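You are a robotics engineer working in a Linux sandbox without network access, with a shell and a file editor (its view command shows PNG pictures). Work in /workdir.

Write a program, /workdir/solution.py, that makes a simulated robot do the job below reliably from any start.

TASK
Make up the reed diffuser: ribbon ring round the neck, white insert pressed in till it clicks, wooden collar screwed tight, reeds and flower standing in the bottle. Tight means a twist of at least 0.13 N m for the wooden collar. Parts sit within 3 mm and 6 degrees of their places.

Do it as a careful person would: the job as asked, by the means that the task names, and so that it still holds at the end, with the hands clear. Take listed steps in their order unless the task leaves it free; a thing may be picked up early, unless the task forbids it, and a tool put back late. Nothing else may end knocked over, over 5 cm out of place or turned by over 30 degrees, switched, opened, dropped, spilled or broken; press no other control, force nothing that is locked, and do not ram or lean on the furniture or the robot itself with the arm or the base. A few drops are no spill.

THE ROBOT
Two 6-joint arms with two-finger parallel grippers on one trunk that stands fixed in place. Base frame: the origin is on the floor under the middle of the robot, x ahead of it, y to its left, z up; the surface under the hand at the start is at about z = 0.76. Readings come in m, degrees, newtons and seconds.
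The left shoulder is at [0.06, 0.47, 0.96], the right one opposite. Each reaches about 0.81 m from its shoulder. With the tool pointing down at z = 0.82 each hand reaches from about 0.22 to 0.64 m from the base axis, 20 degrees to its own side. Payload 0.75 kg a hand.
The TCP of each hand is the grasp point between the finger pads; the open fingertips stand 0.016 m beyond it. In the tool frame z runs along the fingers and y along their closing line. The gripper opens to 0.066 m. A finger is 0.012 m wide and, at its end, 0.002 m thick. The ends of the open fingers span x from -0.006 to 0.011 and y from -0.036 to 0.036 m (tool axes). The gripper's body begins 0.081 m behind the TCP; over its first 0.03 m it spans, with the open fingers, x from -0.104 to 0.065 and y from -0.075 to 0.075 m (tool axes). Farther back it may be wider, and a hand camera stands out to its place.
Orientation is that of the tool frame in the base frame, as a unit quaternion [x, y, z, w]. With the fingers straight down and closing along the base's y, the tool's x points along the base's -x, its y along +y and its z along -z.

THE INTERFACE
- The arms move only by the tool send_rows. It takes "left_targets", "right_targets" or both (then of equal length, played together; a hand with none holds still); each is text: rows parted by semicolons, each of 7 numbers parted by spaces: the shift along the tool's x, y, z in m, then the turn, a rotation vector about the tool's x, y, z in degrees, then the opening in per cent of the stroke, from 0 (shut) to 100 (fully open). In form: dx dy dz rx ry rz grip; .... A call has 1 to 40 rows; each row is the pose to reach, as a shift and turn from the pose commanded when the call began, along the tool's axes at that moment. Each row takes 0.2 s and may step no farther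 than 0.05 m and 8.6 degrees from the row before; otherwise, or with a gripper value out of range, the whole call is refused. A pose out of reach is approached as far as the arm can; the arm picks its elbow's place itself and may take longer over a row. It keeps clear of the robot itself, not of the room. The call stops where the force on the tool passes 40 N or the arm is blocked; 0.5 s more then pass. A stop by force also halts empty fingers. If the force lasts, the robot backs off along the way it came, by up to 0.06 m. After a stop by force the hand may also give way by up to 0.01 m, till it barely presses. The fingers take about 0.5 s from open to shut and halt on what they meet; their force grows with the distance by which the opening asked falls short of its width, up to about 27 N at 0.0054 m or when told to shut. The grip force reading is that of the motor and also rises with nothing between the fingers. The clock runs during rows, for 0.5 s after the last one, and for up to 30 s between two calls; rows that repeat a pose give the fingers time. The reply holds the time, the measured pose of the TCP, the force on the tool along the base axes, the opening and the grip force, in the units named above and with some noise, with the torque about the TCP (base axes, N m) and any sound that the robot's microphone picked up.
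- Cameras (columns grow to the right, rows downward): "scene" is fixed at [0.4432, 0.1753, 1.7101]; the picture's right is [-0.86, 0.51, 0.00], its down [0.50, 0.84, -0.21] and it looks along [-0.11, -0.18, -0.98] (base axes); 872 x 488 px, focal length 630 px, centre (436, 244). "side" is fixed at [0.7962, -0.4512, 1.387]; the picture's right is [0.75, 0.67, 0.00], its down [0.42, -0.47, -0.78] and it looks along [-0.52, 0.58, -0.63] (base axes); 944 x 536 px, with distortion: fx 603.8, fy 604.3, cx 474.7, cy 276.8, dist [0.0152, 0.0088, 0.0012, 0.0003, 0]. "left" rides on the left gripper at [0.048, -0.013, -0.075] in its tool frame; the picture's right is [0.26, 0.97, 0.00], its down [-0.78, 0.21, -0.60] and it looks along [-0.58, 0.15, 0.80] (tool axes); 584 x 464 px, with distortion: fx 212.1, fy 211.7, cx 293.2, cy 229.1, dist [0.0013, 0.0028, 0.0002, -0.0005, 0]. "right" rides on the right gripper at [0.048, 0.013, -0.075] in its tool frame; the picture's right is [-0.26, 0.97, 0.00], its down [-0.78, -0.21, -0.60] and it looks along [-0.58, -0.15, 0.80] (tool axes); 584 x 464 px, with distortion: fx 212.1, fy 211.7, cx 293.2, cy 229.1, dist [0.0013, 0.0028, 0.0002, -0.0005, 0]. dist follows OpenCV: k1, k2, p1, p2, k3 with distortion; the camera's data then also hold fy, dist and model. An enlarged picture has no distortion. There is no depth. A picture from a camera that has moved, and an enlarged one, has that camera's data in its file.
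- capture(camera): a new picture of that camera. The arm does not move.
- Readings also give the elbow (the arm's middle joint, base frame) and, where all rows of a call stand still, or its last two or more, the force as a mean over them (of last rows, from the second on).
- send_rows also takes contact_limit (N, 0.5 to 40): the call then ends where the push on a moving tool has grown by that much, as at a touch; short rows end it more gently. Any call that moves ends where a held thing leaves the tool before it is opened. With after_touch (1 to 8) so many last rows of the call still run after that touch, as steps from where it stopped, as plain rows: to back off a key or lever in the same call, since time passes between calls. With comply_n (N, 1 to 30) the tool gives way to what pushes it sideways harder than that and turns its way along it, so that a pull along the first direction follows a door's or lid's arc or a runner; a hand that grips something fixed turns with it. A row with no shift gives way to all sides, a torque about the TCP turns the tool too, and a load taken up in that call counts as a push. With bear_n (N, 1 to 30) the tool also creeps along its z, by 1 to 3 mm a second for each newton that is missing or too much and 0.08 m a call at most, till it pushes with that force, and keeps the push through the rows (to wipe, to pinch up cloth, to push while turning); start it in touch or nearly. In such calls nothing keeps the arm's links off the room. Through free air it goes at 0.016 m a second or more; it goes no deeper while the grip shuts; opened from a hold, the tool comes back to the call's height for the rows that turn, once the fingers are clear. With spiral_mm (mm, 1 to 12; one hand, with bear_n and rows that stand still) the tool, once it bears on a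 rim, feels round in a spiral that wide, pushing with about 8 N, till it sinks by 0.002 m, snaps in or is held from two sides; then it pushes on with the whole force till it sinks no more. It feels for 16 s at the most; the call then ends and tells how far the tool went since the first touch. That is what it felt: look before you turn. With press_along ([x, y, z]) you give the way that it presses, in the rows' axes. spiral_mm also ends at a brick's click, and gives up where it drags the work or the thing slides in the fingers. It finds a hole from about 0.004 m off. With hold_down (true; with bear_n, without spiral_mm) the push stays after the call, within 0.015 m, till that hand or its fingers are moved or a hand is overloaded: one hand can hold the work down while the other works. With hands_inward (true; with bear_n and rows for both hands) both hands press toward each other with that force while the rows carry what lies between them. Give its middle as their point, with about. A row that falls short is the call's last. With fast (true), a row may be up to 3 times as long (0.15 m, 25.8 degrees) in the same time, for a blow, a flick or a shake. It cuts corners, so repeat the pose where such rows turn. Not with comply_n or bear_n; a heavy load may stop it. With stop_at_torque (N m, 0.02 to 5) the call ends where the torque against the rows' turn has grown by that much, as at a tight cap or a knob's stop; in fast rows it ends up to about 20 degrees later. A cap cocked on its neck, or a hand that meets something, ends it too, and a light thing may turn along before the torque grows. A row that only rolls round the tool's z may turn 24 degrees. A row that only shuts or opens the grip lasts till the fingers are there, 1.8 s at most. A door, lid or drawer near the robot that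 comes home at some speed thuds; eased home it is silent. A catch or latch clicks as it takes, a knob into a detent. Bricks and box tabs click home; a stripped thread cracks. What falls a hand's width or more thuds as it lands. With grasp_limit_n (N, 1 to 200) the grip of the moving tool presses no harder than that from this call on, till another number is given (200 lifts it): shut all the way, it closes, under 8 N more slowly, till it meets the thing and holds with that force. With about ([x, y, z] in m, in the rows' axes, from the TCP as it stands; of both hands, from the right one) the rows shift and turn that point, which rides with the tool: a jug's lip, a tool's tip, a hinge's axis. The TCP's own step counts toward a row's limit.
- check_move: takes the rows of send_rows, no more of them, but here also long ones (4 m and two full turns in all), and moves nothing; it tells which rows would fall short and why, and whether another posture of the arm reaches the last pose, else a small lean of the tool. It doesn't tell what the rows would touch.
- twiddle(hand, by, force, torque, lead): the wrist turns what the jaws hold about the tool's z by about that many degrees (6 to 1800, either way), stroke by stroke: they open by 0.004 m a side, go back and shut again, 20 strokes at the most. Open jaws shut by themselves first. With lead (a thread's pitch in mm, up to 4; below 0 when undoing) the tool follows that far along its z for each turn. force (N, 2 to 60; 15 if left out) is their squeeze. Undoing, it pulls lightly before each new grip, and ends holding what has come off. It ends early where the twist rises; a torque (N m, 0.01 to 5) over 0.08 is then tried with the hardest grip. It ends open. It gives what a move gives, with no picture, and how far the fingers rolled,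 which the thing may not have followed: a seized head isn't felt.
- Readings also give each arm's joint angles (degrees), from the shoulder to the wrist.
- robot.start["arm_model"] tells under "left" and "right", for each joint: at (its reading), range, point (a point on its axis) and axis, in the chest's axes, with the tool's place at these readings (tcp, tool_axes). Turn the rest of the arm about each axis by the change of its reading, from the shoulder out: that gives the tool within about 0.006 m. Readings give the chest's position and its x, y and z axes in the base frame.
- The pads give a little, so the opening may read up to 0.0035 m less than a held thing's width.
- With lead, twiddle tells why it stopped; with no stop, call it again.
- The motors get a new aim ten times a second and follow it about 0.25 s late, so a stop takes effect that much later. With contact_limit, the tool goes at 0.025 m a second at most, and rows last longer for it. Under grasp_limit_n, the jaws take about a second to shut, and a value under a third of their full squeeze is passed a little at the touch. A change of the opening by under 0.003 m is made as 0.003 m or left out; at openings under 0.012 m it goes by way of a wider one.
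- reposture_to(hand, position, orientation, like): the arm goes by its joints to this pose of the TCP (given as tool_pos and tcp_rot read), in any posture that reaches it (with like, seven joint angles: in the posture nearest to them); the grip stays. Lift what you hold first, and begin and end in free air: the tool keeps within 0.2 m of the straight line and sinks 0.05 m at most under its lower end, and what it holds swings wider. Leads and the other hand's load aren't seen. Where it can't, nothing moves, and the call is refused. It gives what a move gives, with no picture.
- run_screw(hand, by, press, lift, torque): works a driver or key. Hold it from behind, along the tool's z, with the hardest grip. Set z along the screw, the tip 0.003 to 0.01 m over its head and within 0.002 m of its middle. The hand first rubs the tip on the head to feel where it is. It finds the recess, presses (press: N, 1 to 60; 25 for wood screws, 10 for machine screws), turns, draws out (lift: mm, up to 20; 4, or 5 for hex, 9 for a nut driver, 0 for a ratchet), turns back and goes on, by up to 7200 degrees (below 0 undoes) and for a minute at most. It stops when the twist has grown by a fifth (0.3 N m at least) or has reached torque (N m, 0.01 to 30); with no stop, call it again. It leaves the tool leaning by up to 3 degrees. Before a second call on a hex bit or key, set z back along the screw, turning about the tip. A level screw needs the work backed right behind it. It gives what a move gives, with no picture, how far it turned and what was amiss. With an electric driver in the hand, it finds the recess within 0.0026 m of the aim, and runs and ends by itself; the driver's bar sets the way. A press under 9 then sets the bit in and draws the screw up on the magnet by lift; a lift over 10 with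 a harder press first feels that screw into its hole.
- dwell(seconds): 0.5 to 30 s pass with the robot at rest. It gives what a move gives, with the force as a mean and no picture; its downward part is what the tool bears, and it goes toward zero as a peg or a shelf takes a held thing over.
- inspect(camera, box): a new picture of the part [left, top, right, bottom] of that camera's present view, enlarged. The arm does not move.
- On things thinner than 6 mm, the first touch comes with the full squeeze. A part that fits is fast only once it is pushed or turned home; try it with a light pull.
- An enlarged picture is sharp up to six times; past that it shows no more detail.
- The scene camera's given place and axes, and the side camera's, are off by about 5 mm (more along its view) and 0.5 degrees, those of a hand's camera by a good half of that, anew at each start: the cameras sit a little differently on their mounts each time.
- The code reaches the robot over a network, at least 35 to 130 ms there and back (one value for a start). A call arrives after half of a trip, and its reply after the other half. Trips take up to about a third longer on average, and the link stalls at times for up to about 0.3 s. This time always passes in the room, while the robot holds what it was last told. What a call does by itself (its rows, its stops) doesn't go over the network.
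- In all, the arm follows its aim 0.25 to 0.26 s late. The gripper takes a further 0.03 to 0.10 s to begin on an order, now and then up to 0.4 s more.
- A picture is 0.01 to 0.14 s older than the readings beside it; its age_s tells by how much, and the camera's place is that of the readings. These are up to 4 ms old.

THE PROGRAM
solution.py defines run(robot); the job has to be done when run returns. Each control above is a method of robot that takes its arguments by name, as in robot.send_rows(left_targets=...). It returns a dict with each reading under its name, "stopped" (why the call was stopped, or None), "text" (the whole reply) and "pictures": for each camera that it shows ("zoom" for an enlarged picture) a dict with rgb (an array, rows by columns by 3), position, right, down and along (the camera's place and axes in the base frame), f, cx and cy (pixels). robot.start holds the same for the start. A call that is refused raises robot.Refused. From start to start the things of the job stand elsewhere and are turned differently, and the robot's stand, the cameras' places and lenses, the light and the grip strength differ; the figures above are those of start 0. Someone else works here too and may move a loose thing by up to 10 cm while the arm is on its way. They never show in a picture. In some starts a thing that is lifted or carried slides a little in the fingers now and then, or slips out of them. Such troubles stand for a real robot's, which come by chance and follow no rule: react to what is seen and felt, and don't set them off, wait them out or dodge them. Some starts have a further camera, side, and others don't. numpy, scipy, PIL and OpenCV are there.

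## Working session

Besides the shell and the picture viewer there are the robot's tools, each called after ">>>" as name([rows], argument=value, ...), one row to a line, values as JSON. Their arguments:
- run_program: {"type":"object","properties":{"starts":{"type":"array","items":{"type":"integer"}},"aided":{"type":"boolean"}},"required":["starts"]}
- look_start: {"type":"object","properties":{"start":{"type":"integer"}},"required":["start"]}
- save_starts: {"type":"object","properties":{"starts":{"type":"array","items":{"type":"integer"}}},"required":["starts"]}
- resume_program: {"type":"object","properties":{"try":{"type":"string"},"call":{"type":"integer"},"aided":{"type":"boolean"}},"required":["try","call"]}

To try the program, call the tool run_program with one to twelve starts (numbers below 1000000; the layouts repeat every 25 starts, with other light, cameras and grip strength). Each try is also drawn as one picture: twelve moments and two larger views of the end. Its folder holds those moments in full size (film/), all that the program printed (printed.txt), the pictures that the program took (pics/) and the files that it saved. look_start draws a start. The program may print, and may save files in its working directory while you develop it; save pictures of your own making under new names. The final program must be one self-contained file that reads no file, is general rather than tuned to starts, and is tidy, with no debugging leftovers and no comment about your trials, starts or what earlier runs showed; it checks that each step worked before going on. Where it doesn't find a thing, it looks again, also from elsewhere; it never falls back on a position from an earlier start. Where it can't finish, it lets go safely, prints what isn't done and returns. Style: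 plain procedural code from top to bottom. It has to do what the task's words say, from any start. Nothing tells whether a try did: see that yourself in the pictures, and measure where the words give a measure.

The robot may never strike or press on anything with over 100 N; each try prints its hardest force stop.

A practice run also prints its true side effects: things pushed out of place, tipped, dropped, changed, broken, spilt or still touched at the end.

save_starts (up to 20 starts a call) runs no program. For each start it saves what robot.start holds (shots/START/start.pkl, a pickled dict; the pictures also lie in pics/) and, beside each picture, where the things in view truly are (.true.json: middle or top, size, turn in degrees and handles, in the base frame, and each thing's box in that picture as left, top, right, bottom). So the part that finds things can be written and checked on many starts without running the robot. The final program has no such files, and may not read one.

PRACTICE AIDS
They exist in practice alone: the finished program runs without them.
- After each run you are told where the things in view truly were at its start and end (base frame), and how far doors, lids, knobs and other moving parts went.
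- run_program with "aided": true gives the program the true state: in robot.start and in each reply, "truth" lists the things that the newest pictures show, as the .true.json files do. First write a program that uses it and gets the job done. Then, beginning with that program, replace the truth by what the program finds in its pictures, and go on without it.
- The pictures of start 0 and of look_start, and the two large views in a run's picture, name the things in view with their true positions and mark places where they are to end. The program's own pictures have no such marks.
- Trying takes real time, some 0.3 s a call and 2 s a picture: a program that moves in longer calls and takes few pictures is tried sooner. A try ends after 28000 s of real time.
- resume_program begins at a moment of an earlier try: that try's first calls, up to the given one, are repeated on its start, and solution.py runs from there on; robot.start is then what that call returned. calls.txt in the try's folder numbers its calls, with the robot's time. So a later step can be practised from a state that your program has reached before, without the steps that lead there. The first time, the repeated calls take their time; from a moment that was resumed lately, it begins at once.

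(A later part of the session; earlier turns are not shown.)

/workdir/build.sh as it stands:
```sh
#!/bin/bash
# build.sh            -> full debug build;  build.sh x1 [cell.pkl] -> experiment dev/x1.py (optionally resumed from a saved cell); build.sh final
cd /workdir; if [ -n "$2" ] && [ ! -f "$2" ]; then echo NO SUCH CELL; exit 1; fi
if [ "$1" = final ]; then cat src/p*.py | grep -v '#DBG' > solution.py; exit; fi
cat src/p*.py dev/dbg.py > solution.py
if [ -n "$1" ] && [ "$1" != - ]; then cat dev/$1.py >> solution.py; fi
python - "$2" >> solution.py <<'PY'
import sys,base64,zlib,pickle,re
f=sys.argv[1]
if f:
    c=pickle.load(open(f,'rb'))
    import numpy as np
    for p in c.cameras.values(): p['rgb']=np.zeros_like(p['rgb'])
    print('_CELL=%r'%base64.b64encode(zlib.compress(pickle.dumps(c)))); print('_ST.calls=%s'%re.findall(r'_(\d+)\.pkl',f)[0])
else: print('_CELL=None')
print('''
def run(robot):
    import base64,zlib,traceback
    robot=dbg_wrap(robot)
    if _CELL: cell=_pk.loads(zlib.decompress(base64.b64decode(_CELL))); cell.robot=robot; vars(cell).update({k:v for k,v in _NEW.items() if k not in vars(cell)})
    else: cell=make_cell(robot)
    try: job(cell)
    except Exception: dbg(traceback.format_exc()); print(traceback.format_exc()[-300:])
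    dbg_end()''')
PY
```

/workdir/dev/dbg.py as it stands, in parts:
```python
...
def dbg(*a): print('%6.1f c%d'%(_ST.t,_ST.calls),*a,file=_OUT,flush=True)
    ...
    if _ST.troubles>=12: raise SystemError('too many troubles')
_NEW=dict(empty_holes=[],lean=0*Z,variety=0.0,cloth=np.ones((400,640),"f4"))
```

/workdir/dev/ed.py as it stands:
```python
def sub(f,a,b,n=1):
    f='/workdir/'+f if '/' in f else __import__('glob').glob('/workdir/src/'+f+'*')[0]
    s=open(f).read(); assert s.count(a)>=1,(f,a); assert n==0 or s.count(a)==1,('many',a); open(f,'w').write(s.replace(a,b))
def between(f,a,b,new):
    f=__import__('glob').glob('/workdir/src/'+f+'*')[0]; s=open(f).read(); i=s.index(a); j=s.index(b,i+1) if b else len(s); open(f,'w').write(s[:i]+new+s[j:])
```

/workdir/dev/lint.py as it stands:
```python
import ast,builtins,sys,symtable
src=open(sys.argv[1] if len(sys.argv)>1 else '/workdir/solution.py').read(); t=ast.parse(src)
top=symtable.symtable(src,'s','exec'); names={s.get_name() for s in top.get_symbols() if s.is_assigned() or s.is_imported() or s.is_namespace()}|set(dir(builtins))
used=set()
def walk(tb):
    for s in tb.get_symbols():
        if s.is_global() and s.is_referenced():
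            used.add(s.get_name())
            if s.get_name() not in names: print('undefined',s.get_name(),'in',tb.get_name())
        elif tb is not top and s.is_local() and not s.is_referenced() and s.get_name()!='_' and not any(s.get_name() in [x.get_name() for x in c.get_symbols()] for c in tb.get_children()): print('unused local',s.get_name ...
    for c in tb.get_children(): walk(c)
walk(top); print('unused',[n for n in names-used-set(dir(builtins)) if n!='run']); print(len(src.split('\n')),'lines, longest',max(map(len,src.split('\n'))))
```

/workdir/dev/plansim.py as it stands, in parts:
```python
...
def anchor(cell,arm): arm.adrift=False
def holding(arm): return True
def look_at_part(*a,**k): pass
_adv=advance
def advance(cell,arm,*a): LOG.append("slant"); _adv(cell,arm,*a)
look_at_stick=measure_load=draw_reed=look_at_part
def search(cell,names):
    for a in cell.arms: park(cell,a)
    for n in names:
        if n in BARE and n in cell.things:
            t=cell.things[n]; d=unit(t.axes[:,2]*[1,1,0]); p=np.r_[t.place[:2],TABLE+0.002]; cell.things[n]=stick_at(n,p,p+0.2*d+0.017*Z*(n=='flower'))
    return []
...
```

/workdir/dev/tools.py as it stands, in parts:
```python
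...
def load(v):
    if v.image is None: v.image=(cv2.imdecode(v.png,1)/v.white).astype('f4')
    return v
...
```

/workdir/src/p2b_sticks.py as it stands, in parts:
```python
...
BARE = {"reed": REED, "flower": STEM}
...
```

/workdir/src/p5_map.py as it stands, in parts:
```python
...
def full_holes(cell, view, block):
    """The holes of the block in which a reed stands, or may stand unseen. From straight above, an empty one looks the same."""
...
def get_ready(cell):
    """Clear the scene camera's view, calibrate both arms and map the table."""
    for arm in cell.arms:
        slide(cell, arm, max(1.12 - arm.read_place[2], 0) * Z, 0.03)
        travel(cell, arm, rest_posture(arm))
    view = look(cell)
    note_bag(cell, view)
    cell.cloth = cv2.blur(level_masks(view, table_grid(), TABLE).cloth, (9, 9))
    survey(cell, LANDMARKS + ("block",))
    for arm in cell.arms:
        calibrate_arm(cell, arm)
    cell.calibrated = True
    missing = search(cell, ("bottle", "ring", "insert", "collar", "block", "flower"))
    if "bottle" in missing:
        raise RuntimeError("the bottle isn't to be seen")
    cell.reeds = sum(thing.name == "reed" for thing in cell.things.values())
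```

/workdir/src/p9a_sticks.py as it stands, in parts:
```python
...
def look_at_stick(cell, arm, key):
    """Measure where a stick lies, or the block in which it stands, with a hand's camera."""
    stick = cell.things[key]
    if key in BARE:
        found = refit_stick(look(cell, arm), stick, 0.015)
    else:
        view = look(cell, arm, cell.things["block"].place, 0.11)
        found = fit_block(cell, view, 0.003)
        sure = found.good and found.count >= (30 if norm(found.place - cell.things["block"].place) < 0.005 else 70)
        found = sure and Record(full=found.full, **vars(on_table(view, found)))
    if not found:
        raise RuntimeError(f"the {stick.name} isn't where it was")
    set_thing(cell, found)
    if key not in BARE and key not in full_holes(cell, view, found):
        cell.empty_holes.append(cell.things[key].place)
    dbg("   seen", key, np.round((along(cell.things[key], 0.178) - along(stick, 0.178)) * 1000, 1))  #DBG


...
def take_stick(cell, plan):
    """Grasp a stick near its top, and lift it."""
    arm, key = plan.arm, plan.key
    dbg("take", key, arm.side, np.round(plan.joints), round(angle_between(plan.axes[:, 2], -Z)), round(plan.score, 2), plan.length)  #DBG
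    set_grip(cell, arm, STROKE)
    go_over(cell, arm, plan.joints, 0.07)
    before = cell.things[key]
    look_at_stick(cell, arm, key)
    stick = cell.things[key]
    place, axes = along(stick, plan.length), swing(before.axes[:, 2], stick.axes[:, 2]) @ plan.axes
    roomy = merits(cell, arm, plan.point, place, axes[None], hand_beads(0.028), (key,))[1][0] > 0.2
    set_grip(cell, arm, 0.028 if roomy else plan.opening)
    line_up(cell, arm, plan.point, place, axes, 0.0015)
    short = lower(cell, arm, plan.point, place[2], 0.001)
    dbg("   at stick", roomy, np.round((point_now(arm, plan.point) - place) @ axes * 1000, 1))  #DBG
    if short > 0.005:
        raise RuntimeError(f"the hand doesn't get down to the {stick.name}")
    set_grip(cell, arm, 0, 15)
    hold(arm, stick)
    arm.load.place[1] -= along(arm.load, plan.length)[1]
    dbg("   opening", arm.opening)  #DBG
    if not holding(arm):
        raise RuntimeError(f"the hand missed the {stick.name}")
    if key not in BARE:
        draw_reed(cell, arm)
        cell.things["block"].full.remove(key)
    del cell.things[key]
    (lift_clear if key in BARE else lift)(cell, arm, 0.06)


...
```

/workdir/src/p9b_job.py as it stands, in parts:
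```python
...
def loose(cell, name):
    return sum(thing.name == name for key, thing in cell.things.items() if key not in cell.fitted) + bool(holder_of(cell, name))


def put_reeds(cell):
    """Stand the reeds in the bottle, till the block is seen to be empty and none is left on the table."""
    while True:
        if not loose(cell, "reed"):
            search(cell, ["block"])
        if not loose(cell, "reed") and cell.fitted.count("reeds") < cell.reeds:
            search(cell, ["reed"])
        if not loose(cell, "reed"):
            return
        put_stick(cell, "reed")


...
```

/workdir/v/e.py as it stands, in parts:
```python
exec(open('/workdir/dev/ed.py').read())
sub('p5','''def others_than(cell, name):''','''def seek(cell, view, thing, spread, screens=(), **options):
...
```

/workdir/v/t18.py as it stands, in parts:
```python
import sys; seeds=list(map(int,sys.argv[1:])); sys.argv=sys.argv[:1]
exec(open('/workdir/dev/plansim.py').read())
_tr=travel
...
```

View /workdir/v/a.png

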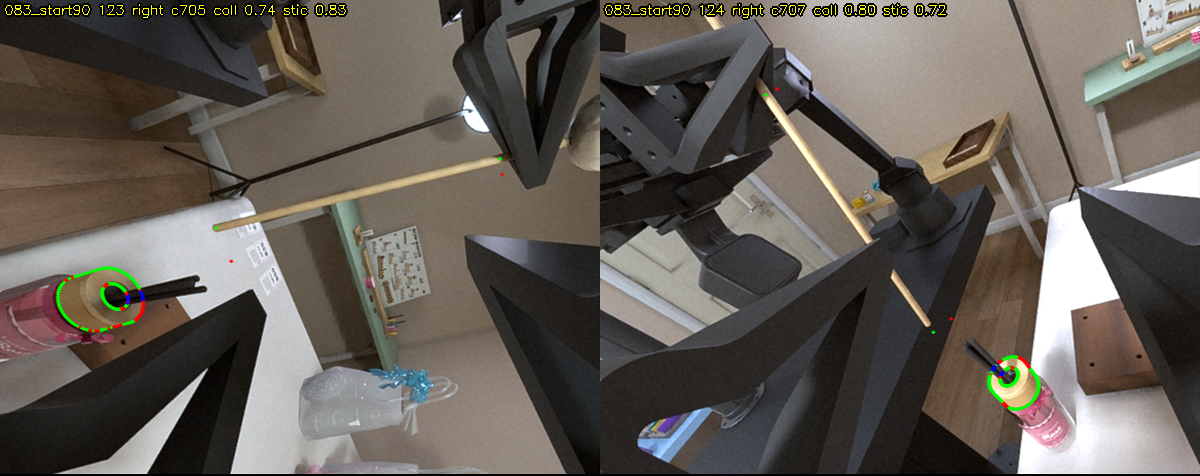

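```bash
cd /workdir && sed -n 1,121p src/p3_arm.py; sed -n 166,187p src/p3_arm.py; sed -n 209,420p src/p3_arm.py; grep -n "cell.reeds\|reeds=" src/*.py dev/*.py
```

```text
# ---------------------------------------------------------------- the arms

UPPER_ARM, FOREARM, HAND = np.array([0.0595, 0, 0.3]), 0.3, 0.1997
STROKE, FINGERTIP = 0.066, 0.016
# The joint ranges in use keep the elbow and the wrist away from their straight positions.
LOWEST, HIGHEST = np.array([-170, -80, 22, -170, 20, -170]), np.array([170, 68, 150, 170, 118, 170])
RAISE = np.array([0, -1.0, 0, 0, 0, 0])
# An arm's errors, by their usual size: joint offsets, lean and shift of its foot, shift and turn of its camera.
ARM_ERRORS = np.array([2.0, 1.2, 1.2, 3.0, 2.0, 2.5] + [0.008] * 2 + [0.003] * 3 + [0.0025] * 3 + [0.005] * 3)
NO_ERRORS = 0 * ARM_ERRORS


def make_arm(start, side):
    sign = 1 if side == "right" else -1
    arm = Record(side=side, mirror=np.array([sign, 1, 1, sign, 1, sign]), errors=NO_ERRORS.copy(),
                 shoulder=np.array([0.06, -0.47 * sign, 0.96]), grip=100.0, load=None, adrift=True, tips=None, misses=0, mouths=[])
    take_readings(arm, start)
    eye, axes = camera_frame(start["pictures"][side])
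    arm.mount = (eye - arm.read_place) @ arm.read_axes, arm.read_axes.T @ axes
    arm.aim = arm.joints
    return arm


def camera_frame(picture):
    axes = np.stack([picture["right"], picture["down"], picture["along"]], axis=1)
    return np.asarray(picture["position"]), Rotation.from_matrix(axes).as_matrix()


def take_readings(arm, reply):
    arm.joints = np.delete(reply[arm.side + "_joint angles"], 2)
    arm.read_place = np.array(reply[arm.side + "_tool_pos"])
    arm.read_axes = Rotation.from_quat(reply[arm.side + "_tcp_rot"]).as_matrix()
    arm.opening = reply[arm.side + "_opening"]
    arm.force = np.array(reply[arm.side + "_wrist_force"])


def links(arm, joints, errors=None):
    """Elbow, wrist, TCP and tool axes for joint readings, with the arm's known errors."""
    errors = arm.errors if errors is None else errors
    q = np.moveaxis((joints + errors[:6]) * arm.mirror, -1, 0)
    foot = spin([errors[6], errors[7], 0]) @ turn(2, q[0])
    fore = foot @ turn(1, q[1] + q[2])
    axes = fore @ turn(2, q[3]) @ turn(1, q[4]) @ turn(2, q[5])
    elbow = arm.shoulder + errors[8:11] + foot @ turn(1, q[1]) @ UPPER_ARM
    wrist = elbow + FOREARM * fore[..., 2]
    return elbow, wrist, wrist + HAND * axes[..., 2], axes


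def joints_for(arm, place, axes):
    """Joint readings that put the tool truly at these poses; nan where they are out of reach."""
    lean = spin([arm.errors[6], arm.errors[7], 0])
    wrist = (place - HAND * axes[..., 2] - arm.shoulder - arm.errors[8:11]) @ lean
    upper, crook = norm(UPPER_ARM), np.degrees(np.arctan2(UPPER_ARM[0], UPPER_ARM[2]))
    cosine = (norm(wrist) ** 2 - upper ** 2 - FOREARM ** 2) / (2 * upper * FOREARM)
    bend = np.arccos(np.where(np.abs(cosine) < 1, cosine, np.nan))
    rise = np.arctan2(norm(wrist[..., :2]), wrist[..., 2]) - np.arctan2(FOREARM * np.sin(bend), upper + FOREARM * cosine)
    q0, q1, q2 = heading(wrist), np.degrees(rise) - crook, np.degrees(bend) + crook
    m = np.swapaxes(lean @ turn(2, q0) @ turn(1, q1 + q2), -1, -2) @ axes
    hand = np.degrees([np.arctan2(m[..., 1, 2], m[..., 0, 2]), np.arccos(np.clip(m[..., 2, 2], -1, 1)),
                       np.arctan2(m[..., 2, 1], -m[..., 2, 0])])
    return np.stack([q0, q1, q2, *hand], axis=-1) * arm.mirror - arm.errors[:6]


def range_left(joints):
    """Degrees to the nearest end of a joint's range; below 0 where a posture can't be taken."""
    return np.nan_to_num(np.minimum(joints - LOWEST, HIGHEST - joints).min(axis=-1), nan=-99)


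def tool_axes(bearing, lean, roll=0.0):
    """Tool axes with the fingers down, then leaning toward a bearing; at roll 180 the camera is on top."""
    return turn(2, bearing) @ turn(1, 180 - np.asarray(lean, float)) @ turn(2, roll)


def true_frame(arm, joints, place, axes, errors):
    """Where a frame that rides on the tool truly is, when it reads as place and axes."""
    read_place, read_axes = links(arm, joints, NO_ERRORS)[2:]
    true_place, true_axes = links(arm, joints, errors)[2:]
    change = true_axes @ np.swapaxes(read_axes, -1, -2)
    return true_place + (change @ (place - read_place)[..., None])[..., 0], change @ axes


def tool_pose(arm):
    return true_frame(arm, arm.joints, arm.read_place, arm.read_axes, arm.errors)


def camera_on_tool(arm, place, axes, errors):
    return place + axes @ (arm.mount[0] + errors[11:14]), axes @ spin(errors[14:17]) @ arm.mount[1]


def exact_joints(arm):
    """The joint readings, refined by the finer reading of the tool's pose."""
    joints = joints_for(arm, *tool_pose(arm))
    return joints if np.all(np.abs(joints - arm.joints) < 1) else arm.joints


def carried(arm, pose=None):
    """The thing in a hand, in the base frame."""
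    place, axes = pose or tool_pose(arm)
    return Record(name=arm.load.name, place=place + axes @ arm.load.place, axes=axes @ arm.load.axes)


def hold(arm, thing):
    place, axes = tool_pose(arm)
    arm.load = Record(name=thing.name, place=(thing.place - place) @ axes, axes=axes.T @ thing.axes)


# ---------------------------------------------------------------- moving

def note_reply(cell, arm, reply):
    """Take a reply's readings. A stop leaves the commanded pose unknown."""
    for each in cell.arms:
        take_readings(each, reply)
    cell.clicked |= "snap" in reply["text"] or "click" in reply["text"]
    if reply["stopped"]:
        arm.aim, arm.adrift = arm.joints, True
    dbg_reply(cell, arm, reply)  #DBG
    return reply


def slide(cell, arm, shift, step=0.012):
    """Shift the commanded pose along a straight line, as far as it is in reach."""
    place, axes = links(arm, arm.aim)[2:]
    path = joints_for(arm, line(place, place + shift, int(norm(shift) / step) + 2)[1:], axes)
    path = path[np.cumprod(range_left(path) > -4, dtype=bool)]
    if len(path):
        follow(cell, arm, path)


def anchor(cell, arm):
    """Give the arm an absolute command in free air, so that its commanded pose is known again."""
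    place, axes = links(arm, arm.aim, NO_ERRORS)[2:]
    try:
        reply = cell.robot.reposture_to(hand=arm.side, position=place.tolist(), like=np.insert(arm.aim, 2, 0).tolist(),
                                        orientation=Rotation.from_matrix(axes).as_quat().tolist())
    except cell.robot.Refused:
        return
    arm.adrift = False
    note_reply(cell, arm, reply)


def set_grip(cell, arm, width, force=200):

def stroke(cell, arm, change, moving):
    """Correct some joints by backing them off and bringing them in from the same side as always.

    Friction makes small moves erratic, but a stroke of a few degrees always ends equally short.
    """
    back = np.array([2.0, 2.5, 3.5, 2.0, 2.0, 2.0]) * moving
    heights = links(arm, arm.aim + np.eye(6))[2][:, 2] - links(arm, arm.aim)[2][2]
    back *= np.where(heights > 0.0005, 1, -1)
    goal = arm.aim + change
    out = paced(arm, [arm.aim, goal + back], 2.0 if np.abs(change).max() < 1 and moving[1] == 0 else 1.0)
    follow(cell, arm, out + out[-1:] + ([goal + back / 2] if moving[:3].any() else []) + [goal])


def line_up(cell, arm, point, place, axes, tolerance, skew=1.5):
    """Set the joints so that lowering the shoulder alone brings the tool to axes and its point to place."""
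    goal, hover = joints_for(arm, place - axes @ point, axes), point_now(arm, point)[2]
    if range_left(goal) < -6:
        raise RuntimeError(f"the {arm.side} hand can't reach far enough")
    for attempt in range(30):
        now = exact_joints(arm)
        joints = landing(arm, now, point, place[2])
        miss = place - point_at(arm, joints, point)
        twist = np.degrees(Rotation.from_matrix(axes @ links(arm, joints)[3].T).as_rotvec())
        askew = norm(twist * [1, 1, 0.3]) > skew * (1 + attempt / 10)
        dbg("   line_up", np.round(miss * 1000, 1), np.round(twist, 1))  #DBG
        if norm(miss) < tolerance * (1 + attempt / 30) and not askew:
            return
        if askew or norm(miss) > 0.004:
            moving = np.array([1, 0, 1, 1, 1, 1])
            after = now + (goal - joints) * moving
            if point_at(arm, after, point)[2] < hover - 0.002:
                after, moving[1] = landing(arm, after, point, hover), 1
            stroke(cell, arm, after - now, moving)
        else:
            used = np.eye(6)[[1, 3, 4]]
            slopes = point_at(arm, joints + used, point) - point_at(arm, joints, point)
            change = np.linalg.solve(slopes @ slopes.T + 1e-7 * np.eye(3), slopes @ miss) @ used
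            moving = np.array([0, 0, 0, 1, 1, 0])
            stroke(cell, arm, change * moving * (0.4 + 0.6 * ramp(norm(miss), 0.001, 0.003)), moving)
    raise RuntimeError(f"the {arm.side} hand doesn't settle")


def lower(cell, arm, point, height, slack=0.0015):
    """Lower a point of the tool to a height with the shoulder alone, which keeps it on a true arc.

    The shoulder sags below its aim by the same angle all the way, until something bears the hand;
    then it eases off. Gives by how much the point has stayed too high.
    """
    joints = exact_joints(arm)
    free = (joints - arm.aim)[1] - 1.5
    for _ in range(25):
        here = point_at(arm, joints, point)[2]
        if here < height + slack:
            break
        drop = max(0.9 * (here - height) - 0.005, min(0.7 * (here - height), 0.004), 0.0015)
        change = landing(arm, joints, point, here - drop) - joints
        shift_joints(cell, arm, change, 0.4)
        before, joints = joints, exact_joints(arm)
        sag = (joints - arm.aim)[1]
        if (joints - before)[1] > 0.6 * change[1]:
            free = max(free, sag)
        if sag < free - 1.2:
            dbg("   borne", round(free, 2), round(sag, 2), round((point_at(arm, joints, point)[2] - height) * 1000, 1))  #DBG
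            shift_joints(cell, arm, RAISE * (free - sag + 0.2))
            break
    return point_at(arm, joints, point)[2] - height


def trail(arm, point):
    """How far a point of the tool is above where it is commanded."""
    return point_now(arm, point)[2] - point_at(arm, arm.aim, point)[2]


def shift_aim(cell, arm, point, rise):
    follow(cell, arm, [landing(arm, arm.aim, point, point_at(arm, arm.aim, point)[2] + rise)] * 2)


def sink(cell, arm, point, height):
    """Lower a point of the tool by its last millimetres, pressing with a few newtons at most on what it meets."""
    free = trail(arm, point)
    while point_now(arm, point)[2] > height + 0.0004 and trail(arm, point) < free + 0.0035:
        shift_aim(cell, arm, point, -np.clip(0.5 * (point_now(arm, point)[2] - height), 0.0009, 0.0018))
        dbg("   creep", np.round((point_now(arm, point)[2] - height) * 1000, 1))  #DBG
    shift_aim(cell, arm, point, max(trail(arm, point) - free, 0) + 0.001)


def feel_down(cell, arm, point, height, step):
    """Lower a point of the tool in short steps. Gives whether it got to the height without being borne on the way."""
    free = [trail(arm, point)]
    while point_now(arm, point)[2] > height + step / 2:
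        before = point_now(arm, point)[2]
        shift_aim(cell, arm, point, -step)
        dbg("   feel", np.round(1000 * np.array([point_now(arm, point)[2] - TABLE, trail(arm, point), np.median(free)]), 1), arm.force[2])  #DBG
        if trail(arm, point) > np.median(free) + 0.005 + step:
            return False
        if point_now(arm, point)[2] < before - 0.6 * step:
            free.append(trail(arm, point))
    return True


def swivel(cell, arm, point, place, tolerance=0.002):
    """Bring a point of the tool toward a place with the waist alone, which leaves its height as it is."""
    way = unit(point_at(arm, arm.joints + np.eye(6)[0], point) - point_at(arm, arm.joints, point))
    for _ in range(4):
        miss = (place - point_now(arm, point)) @ way
        if abs(miss) < tolerance:
            break
        degrees = np.degrees(miss / norm((place - arm.shoulder)[:2]))
        follow(cell, arm, list(line(arm.aim, arm.aim + np.eye(6)[0] * degrees, 7)[1:]))


def wrist_turn(cell, arm, point, rotation, shift):
    """Turn the tool about one of its points and shift that sideways, with the waist and the wrist. Its height follows."""
    joints, used = exact_joints(arm), 0.1 * np.eye(6)[[0, 3, 4, 5]]
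    moves = (point_at(arm, joints + used, point) - point_at(arm, joints, point))[:, :2]
    turns = Rotation.from_matrix(links(arm, joints + used)[3] @ links(arm, joints)[3].T).as_rotvec()
    weights = np.array([1, 1, 0.03, 0.03, 0.01])
    change = np.linalg.lstsq((np.c_[moves, turns] * weights).T, np.r_[shift[:2], rotation] * weights, rcond=None)[0] @ used
    follow(cell, arm, list(line(arm.aim, arm.aim + change, 6)[1:]))


def advance(cell, arm, point, place, axes):
    """Bring a point of the tool straight to a place, in short steps that each make up for the last one's miss."""
    for stop in list(line(point_now(arm, point), place, 7)[1:]) + [place]:
        change = joints_for(arm, stop - axes @ point, axes) - exact_joints(arm)
        if not np.all(np.abs(change) < 15):
            raise RuntimeError(f"the {arm.side} hand can't reach far enough")
        follow(cell, arm, list(line(arm.aim, arm.aim + change, 3)[1:]))
        dbg("   advance", np.round((point_now(arm, point) - stop) * 1000, 1), np.round(Rotation.from_matrix(tool_pose(arm)[1] @ axes.T).as_rotvec(degrees=True), 1))  #DBG


def raised(arm, joints, height):
    """The posture in which the shoulder alone has lifted the TCP by a height."""
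    return landing(arm, joints, 0 * Z, links(arm, joints)[2][2] + height)


def lift(cell, arm, height):
    joints = exact_joints(arm)
    shift_joints(cell, arm, raised(arm, joints, height + 0.015) - joints, 0.6)
src/p5_map.py:332:                  variety=0.0, calibrated=False, clicked=False, screwed=0, reeds=0, empty_holes=[], lean=0 * Z,
src/p5_map.py:351:    cell.reeds = sum(thing.name == "reed" for thing in cell.things.values())
src/p9b_job.py:77:        if not loose(cell, "reed") and cell.fitted.count("reeds") < cell.reeds:
src/p9b_job.py:169:    if not left and cell.fitted.count("reeds") < cell.reeds:
dev/aid.py:7:    reeds=[]
dev/dbg.py:3:_OUT=open('out.txt','w'); _VIEWS=[]; _ST=Record(t=0,truth={},calls=0,reeds=[],joints=False)
dev/dbg.py:8:        reeds=[]
dev/dbg.py:12:        if reeds: _ST.reeds=reeds
dev/dbg.py:39:        cam=a.side if a else 'scene',tool=tool_pose(a) if a else None,opening=a.opening if a else None,fits=v.fits,truth=dict(_ST.truth),reeds=list(_ST.reeds),things={k:dict(name=t.name,place=t.place,axes=t.axes) for k,t in cell.things.items()}))
dev/plansim.py:72:    cell.cloth=cv2.blur(level_masks(cell.back,table_grid(),TABLE).cloth,(9,9)); cell.reeds=3
```

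```bash
cd /workdir && python - <<'E'
exec(open('/workdir/dev/ed.py').read())
sub('p3','''load=None, adrift=True, tips=None, misses=0, mouths=[])''','''load=None, slipped=False, adrift=True,
                 tips=None, misses=0, mouths=[])''')
sub('p3','''        arm.aim, arm.adrift = arm.joints, True
''','''        arm.aim, arm.adrift = arm.joints, True
        arm.slipped |= "left the tool" in reply["stopped"]
''')
sub('p6','''def holding(arm):
    if arm.load.name in BARE:
        return 0.0003 < arm.opening < 0.006
''','''def holding(arm):
    """Whether a hand still has its load. The pads may close right round a stick, so that counts as held till it is felt to go."""
    if arm.load.name in BARE:
        return not arm.slipped and arm.opening < 0.006
''')
sub('p9a','''    dbg("   opening", arm.opening)  #DBG
    if not holding(arm):''','''    arm.slipped = arm.opening < 0.0003
    dbg("   opening", arm.opening)  #DBG
    if not holding(arm):''')
sub('p9a','''    if key not in BARE and key not in full_holes(cell, view, found):
        cell.empty_holes.append(cell.things[key].place)
''','''    if key not in BARE:
        cell.reeds.add(key)
        if key not in full_holes(cell, view, found):
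            cell.reeds.remove(key)
            cell.empty_holes.append(cell.things[key].place)
''')
sub('p9a','''    """Measure where a stick lies, or the block in which it stands, with a hand's camera."""''','''    """Measure where a stick lies, or the block in which it stands, with a hand's camera.

    A reed that shows in its hole is counted; a hole that looks empty is tried this once only.
    """''')
sub('p5','reeds=0, empty','reeds=set(), empty')
sub('p5','''    missing = search(cell, ("bottle", "ring", "insert", "collar", "block", "flower"))
    if "bottle" in missing:
        raise RuntimeError("the bottle isn't to be seen")
    cell.reeds = sum(thing.name == "reed" for thing in cell.things.values())
''','''    if "bottle" in search(cell, ("bottle", "ring", "insert", "collar", "block", "flower")):
        raise RuntimeError("the bottle isn't to be seen")
''')
sub('p9b','''        if not loose(cell, "reed"):
            search(cell, ["block"])
        if not loose(cell, "reed") and cell.fitted.count("reeds") < cell.reeds:''','''        if not loose(cell, "reed") and search(cell, ["block"]) and not cell.reeds:
            raise RuntimeError("the reeds aren't to be seen")
        if not loose(cell, "reed") and cell.fitted.count("reeds") < len(cell.reeds):''')
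sub('p9b','''if not left and cell.fitted.count("reeds") < cell.reeds:''','''if not left and cell.fitted.count("reeds") < len(cell.reeds):''')
sub('/workdir/dev/plansim.py','; cell.reeds=3','')
E
grep -n "stopped" runs/083_start94/out.txt | head; grep -B14 -A12 "left the tool; the" runs/083_start94/out.txt | cut -c1-160 | head -60; for s in 86 93; do echo == $s; grep -B5 -A9 TROUBLE runs/083_start$s/out.txt | cut -c1-150 | grep -vE "MARK|travel|TRUE (reeds|flower)"; done
```

```text
78: 133.8 c70    TEXT right stopped in row 1 (right hand): the held thing left the tool; the commanded pose is now the measured one
79: 133.8 c70 TROUBLE the right hand was stopped in row 1 (right hand): the held thing left the tool; the commanded pose is now the measured one
 112.3 c52    travel right 0 2 [ 38.  46.  44.  14.  70. -39.] [0.222 0.035]
 116.1 c54    seen bottle [ 1.  -0.4] 0.85
 116.1 c54    line_up [ 1.8  3.8 -0. ] [ 0.3 -0.6  0. ]
 118.0 c55    line_up [-1.5 -4.1 -0. ] [-0.5  0.7 -0.1]
 119.8 c56    line_up [-0.1  1.  -0. ] [ 0.2 -0.  -0.2]
 122.9 c60    seen bottle [ 0.1 -0.1] 0.87
 122.9 c60    line_up [ 1.3  1.8 -0. ] [ 0.3 -0.3 -0. ]
 124.5 c61    line_up [ 1.3  0.1 -0. ] [-0.3 -0.1  0.3]
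 125.7 c62    line_up [-0.3 -1.3 -0. ] [-0.6  0.2  0.3]
 126.9 c63    line_up [-0.2  0.  -0. ] [-0.1  0.1  0.2]
 130.6 c67    at grasp [-0.5437 -1.6284  0.7971] -1.7
 131.6 c68    opening 0.026
 131.6 c68    lift [   17.    21. -1000.    17.    10.     2.     9.    17.    20.    17.]
 132.8 c69    travel right 0 2 [55. 56. 30.  3. 73. -4.] [0.029 0.023]
 133.8 c70    TEXT right stopped in row 1 (right hand): the held thing left the tool; the commanded pose is now the measured one
 133.8 c70 TROUBLE the right hand was stopped in row 1 (right hand): the held thing left the tool; the commanded pose is now the measured one
 133.8 c71    TRUE ring [ 0.3328 -0.285   0.7595] yaw 133.0 tilt 0
 133.8 c71    TRUE insert [0.527  0.034  0.7595] yaw -66.0 tilt 0
 133.8 c71    TRUE collar [ 0.42  -0.003  0.76 ] yaw -127.0 tilt 0
 133.8 c71    TRUE bottle [ 0.522 -0.043  0.76 ] yaw -176.0 tilt 0
 133.8 c71    TRUE flower [0.506, -0.268, 0.771] yaw 163.0 tilt 85
 133.8 c71    TRUE reeds [([0.402, -0.115, 0.859], 1), ([0.393, -0.19, 0.859], 1), ([0.453, -0.122, 0.859], 1)]
 133.8 c71 MARK t1
 138.3 c75    travel right 0 2 [ -9. -29. 108.   5.  83.  -8.] [0.036 0.222]
 142.2 c78    survey bottle [ 0.5232 -0.039   0.76  ] 
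 142.2 c79    survey ring [ 0.3344 -0.2829  0.76  ] 
 142.2 c80    survey insert [0.5273 0.0379 0.76  ] 
 142.2 c81    survey collar [0.4206 0.0002 0.76  ] 
== 86
 369.6 c283 STEP the collar
 369.6 c283 place 0.75
 369.6 c283 take collar left [  39.   45.   74.   -2.   61. -101.] 0 1.85
 375.2 c287    seen collar [75.5  9.7] 1.0
 375.2 c287 TROUBLE the collar isn't where it was
 375.2 c288    TRUE ring [0.3835 0.1424 0.8515] yaw -122.0 tilt 0
 375.2 c288    TRUE insert [0.383  0.142  0.8675] yaw -8.0 tilt 0
 375.2 c288    TRUE collar [0.542 0.164 0.76 ] yaw -177.0 tilt 0
 375.2 c288    TRUE bottle [0.383 0.142 0.76 ] yaw -158.0 tilt 0
 384.2 c294    survey bottle [0.3828 0.1416 0.76  ] 
--
 467.5 c360    CMP collar [-1.2 -0.7 -0.3] 2.8 3
 467.5 c360    line_up [ 1.  -0.9 -0. ] [ 0.1 -0.4 -0. ]
 470.2 c361    line_up [-0.6 -0.7 -0. ] [0.2 0.1 0.1]
 472.9 c365    bottle 0.44
 472.9 c365    CMP bottle [0.3 0.  0.2] 0.0 0
 472.9 c365 TROUBLE the bottle isn't where it was
 472.9 c366    TRUE ring [0.3835 0.1424 0.8515] yaw -122.0 tilt 0
 472.9 c366    TRUE insert [0.383  0.142  0.8675] yaw -8.0 tilt 0
 472.9 c366    TRUE collar [0.385 0.141 0.887] yaw -72.0 tilt 1
 472.9 c366    TRUE bottle [0.383 0.142 0.76 ] yaw -158.0 tilt 0
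 479.6 c371    survey bottle [0.3828 0.1416 0.76  ] 
== 93
 259.4 c173    CMP insert [ 1.  -1.3 -0.3] 5.7 6
 263.8 c176    seen bottle [-4.8 11.2] 0.53
 263.8 c177    bottle 0.35
 263.8 c177    CMP bottle [ 0.3 10.5  0.4] 0.3 0
 263.8 c177 TROUBLE the bottle isn't where it was
 263.8 c178    TRUE ring [ 0.4805 -0.0754  0.8515] yaw -31.0 tilt 0
 263.8 c178    TRUE insert [ 0.483  -0.077   0.9235] yaw 120.0 tilt 16
 263.8 c178    TRUE collar [0.458 0.151 0.76 ] yaw 27.0 tilt 0
 263.8 c178    TRUE bottle [ 0.48  -0.076  0.76 ] yaw -102.0 tilt 0
 270.5 c182    survey bottle [ 0.4815 -0.078   0.76  ] Traceback (most recent call last):
  File "<stdin>", line 46, in <module>
  File "<string>", line 3, in sub
FileNotFoundError: [Errno 2] No such file or directory: '/workdir//workdir/dev/plansim.py'
```

```bash
cd /workdir && sed -i 's/; cell.reeds=3//' dev/plansim.py && sed -i 's/^_NEW=dict(/_NEW=dict(/' dev/dbg.py && grep -n "slipped" src/*.py | grep -v RuntimeError; timeout 100 python dev/plansim.py - 3 14 | cut -c1-200; ./build.sh final; python dev/lint.py | grep -E "undefined|unused \["; grep -c DBG solution.py; wc -l solution.py; tail -12 solution.py; cp -r src old/src_084
```

```text
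src/p3_arm.py:18:                 shoulder=np.array([0.06, -0.47 * sign, 0.96]), grip=100.0, load=None, slipped=False, adrift=True,
src/p3_arm.py:119:        arm.slipped |= "left the tool" in reply["stopped"]
src/p6_parts.py:124:        return not arm.slipped and arm.opening < 0.006
src/p9a_sticks.py:136:    arm.slipped = arm.opening < 0.0003
3 10s TriR10:1.7 (insert>0.46,0.19) TinL0:2.0 P0:2.0 TcoR40:1.4 TcoR20:1.9 S1.0 T0R:1.8 T1R:1.8 T2R:1.8 (flower>0.34,-0.20) TflR:1.8
14 7s TboL10:1.9 TriL10:1.9 TinL10:1.8 P0:1.8 (collar>0.48,-0.15) TcoR10:1.7 S1.0 T0R:1.8 T1R:1.8 T2R:1.8 (flower>0.39,0.12) TflR:1.8
unused []
0
2647 solution.py


def run(robot):
    cell = make_cell(robot)
    left = list(STEPS)
    while left and persist(cell, *left[0][1:]):
        left.pop(0)
    let_go(cell)
    undone = [step[0] for step in left]
    if not left and cell.fitted.count("reeds") < len(cell.reeds):
        undone.append("a reed that was lost from sight and wasn't seen to go into the bottle")
    print("Not done: " + ", ".join(undone) + "." if undone else "The diffuser is made up.")
```

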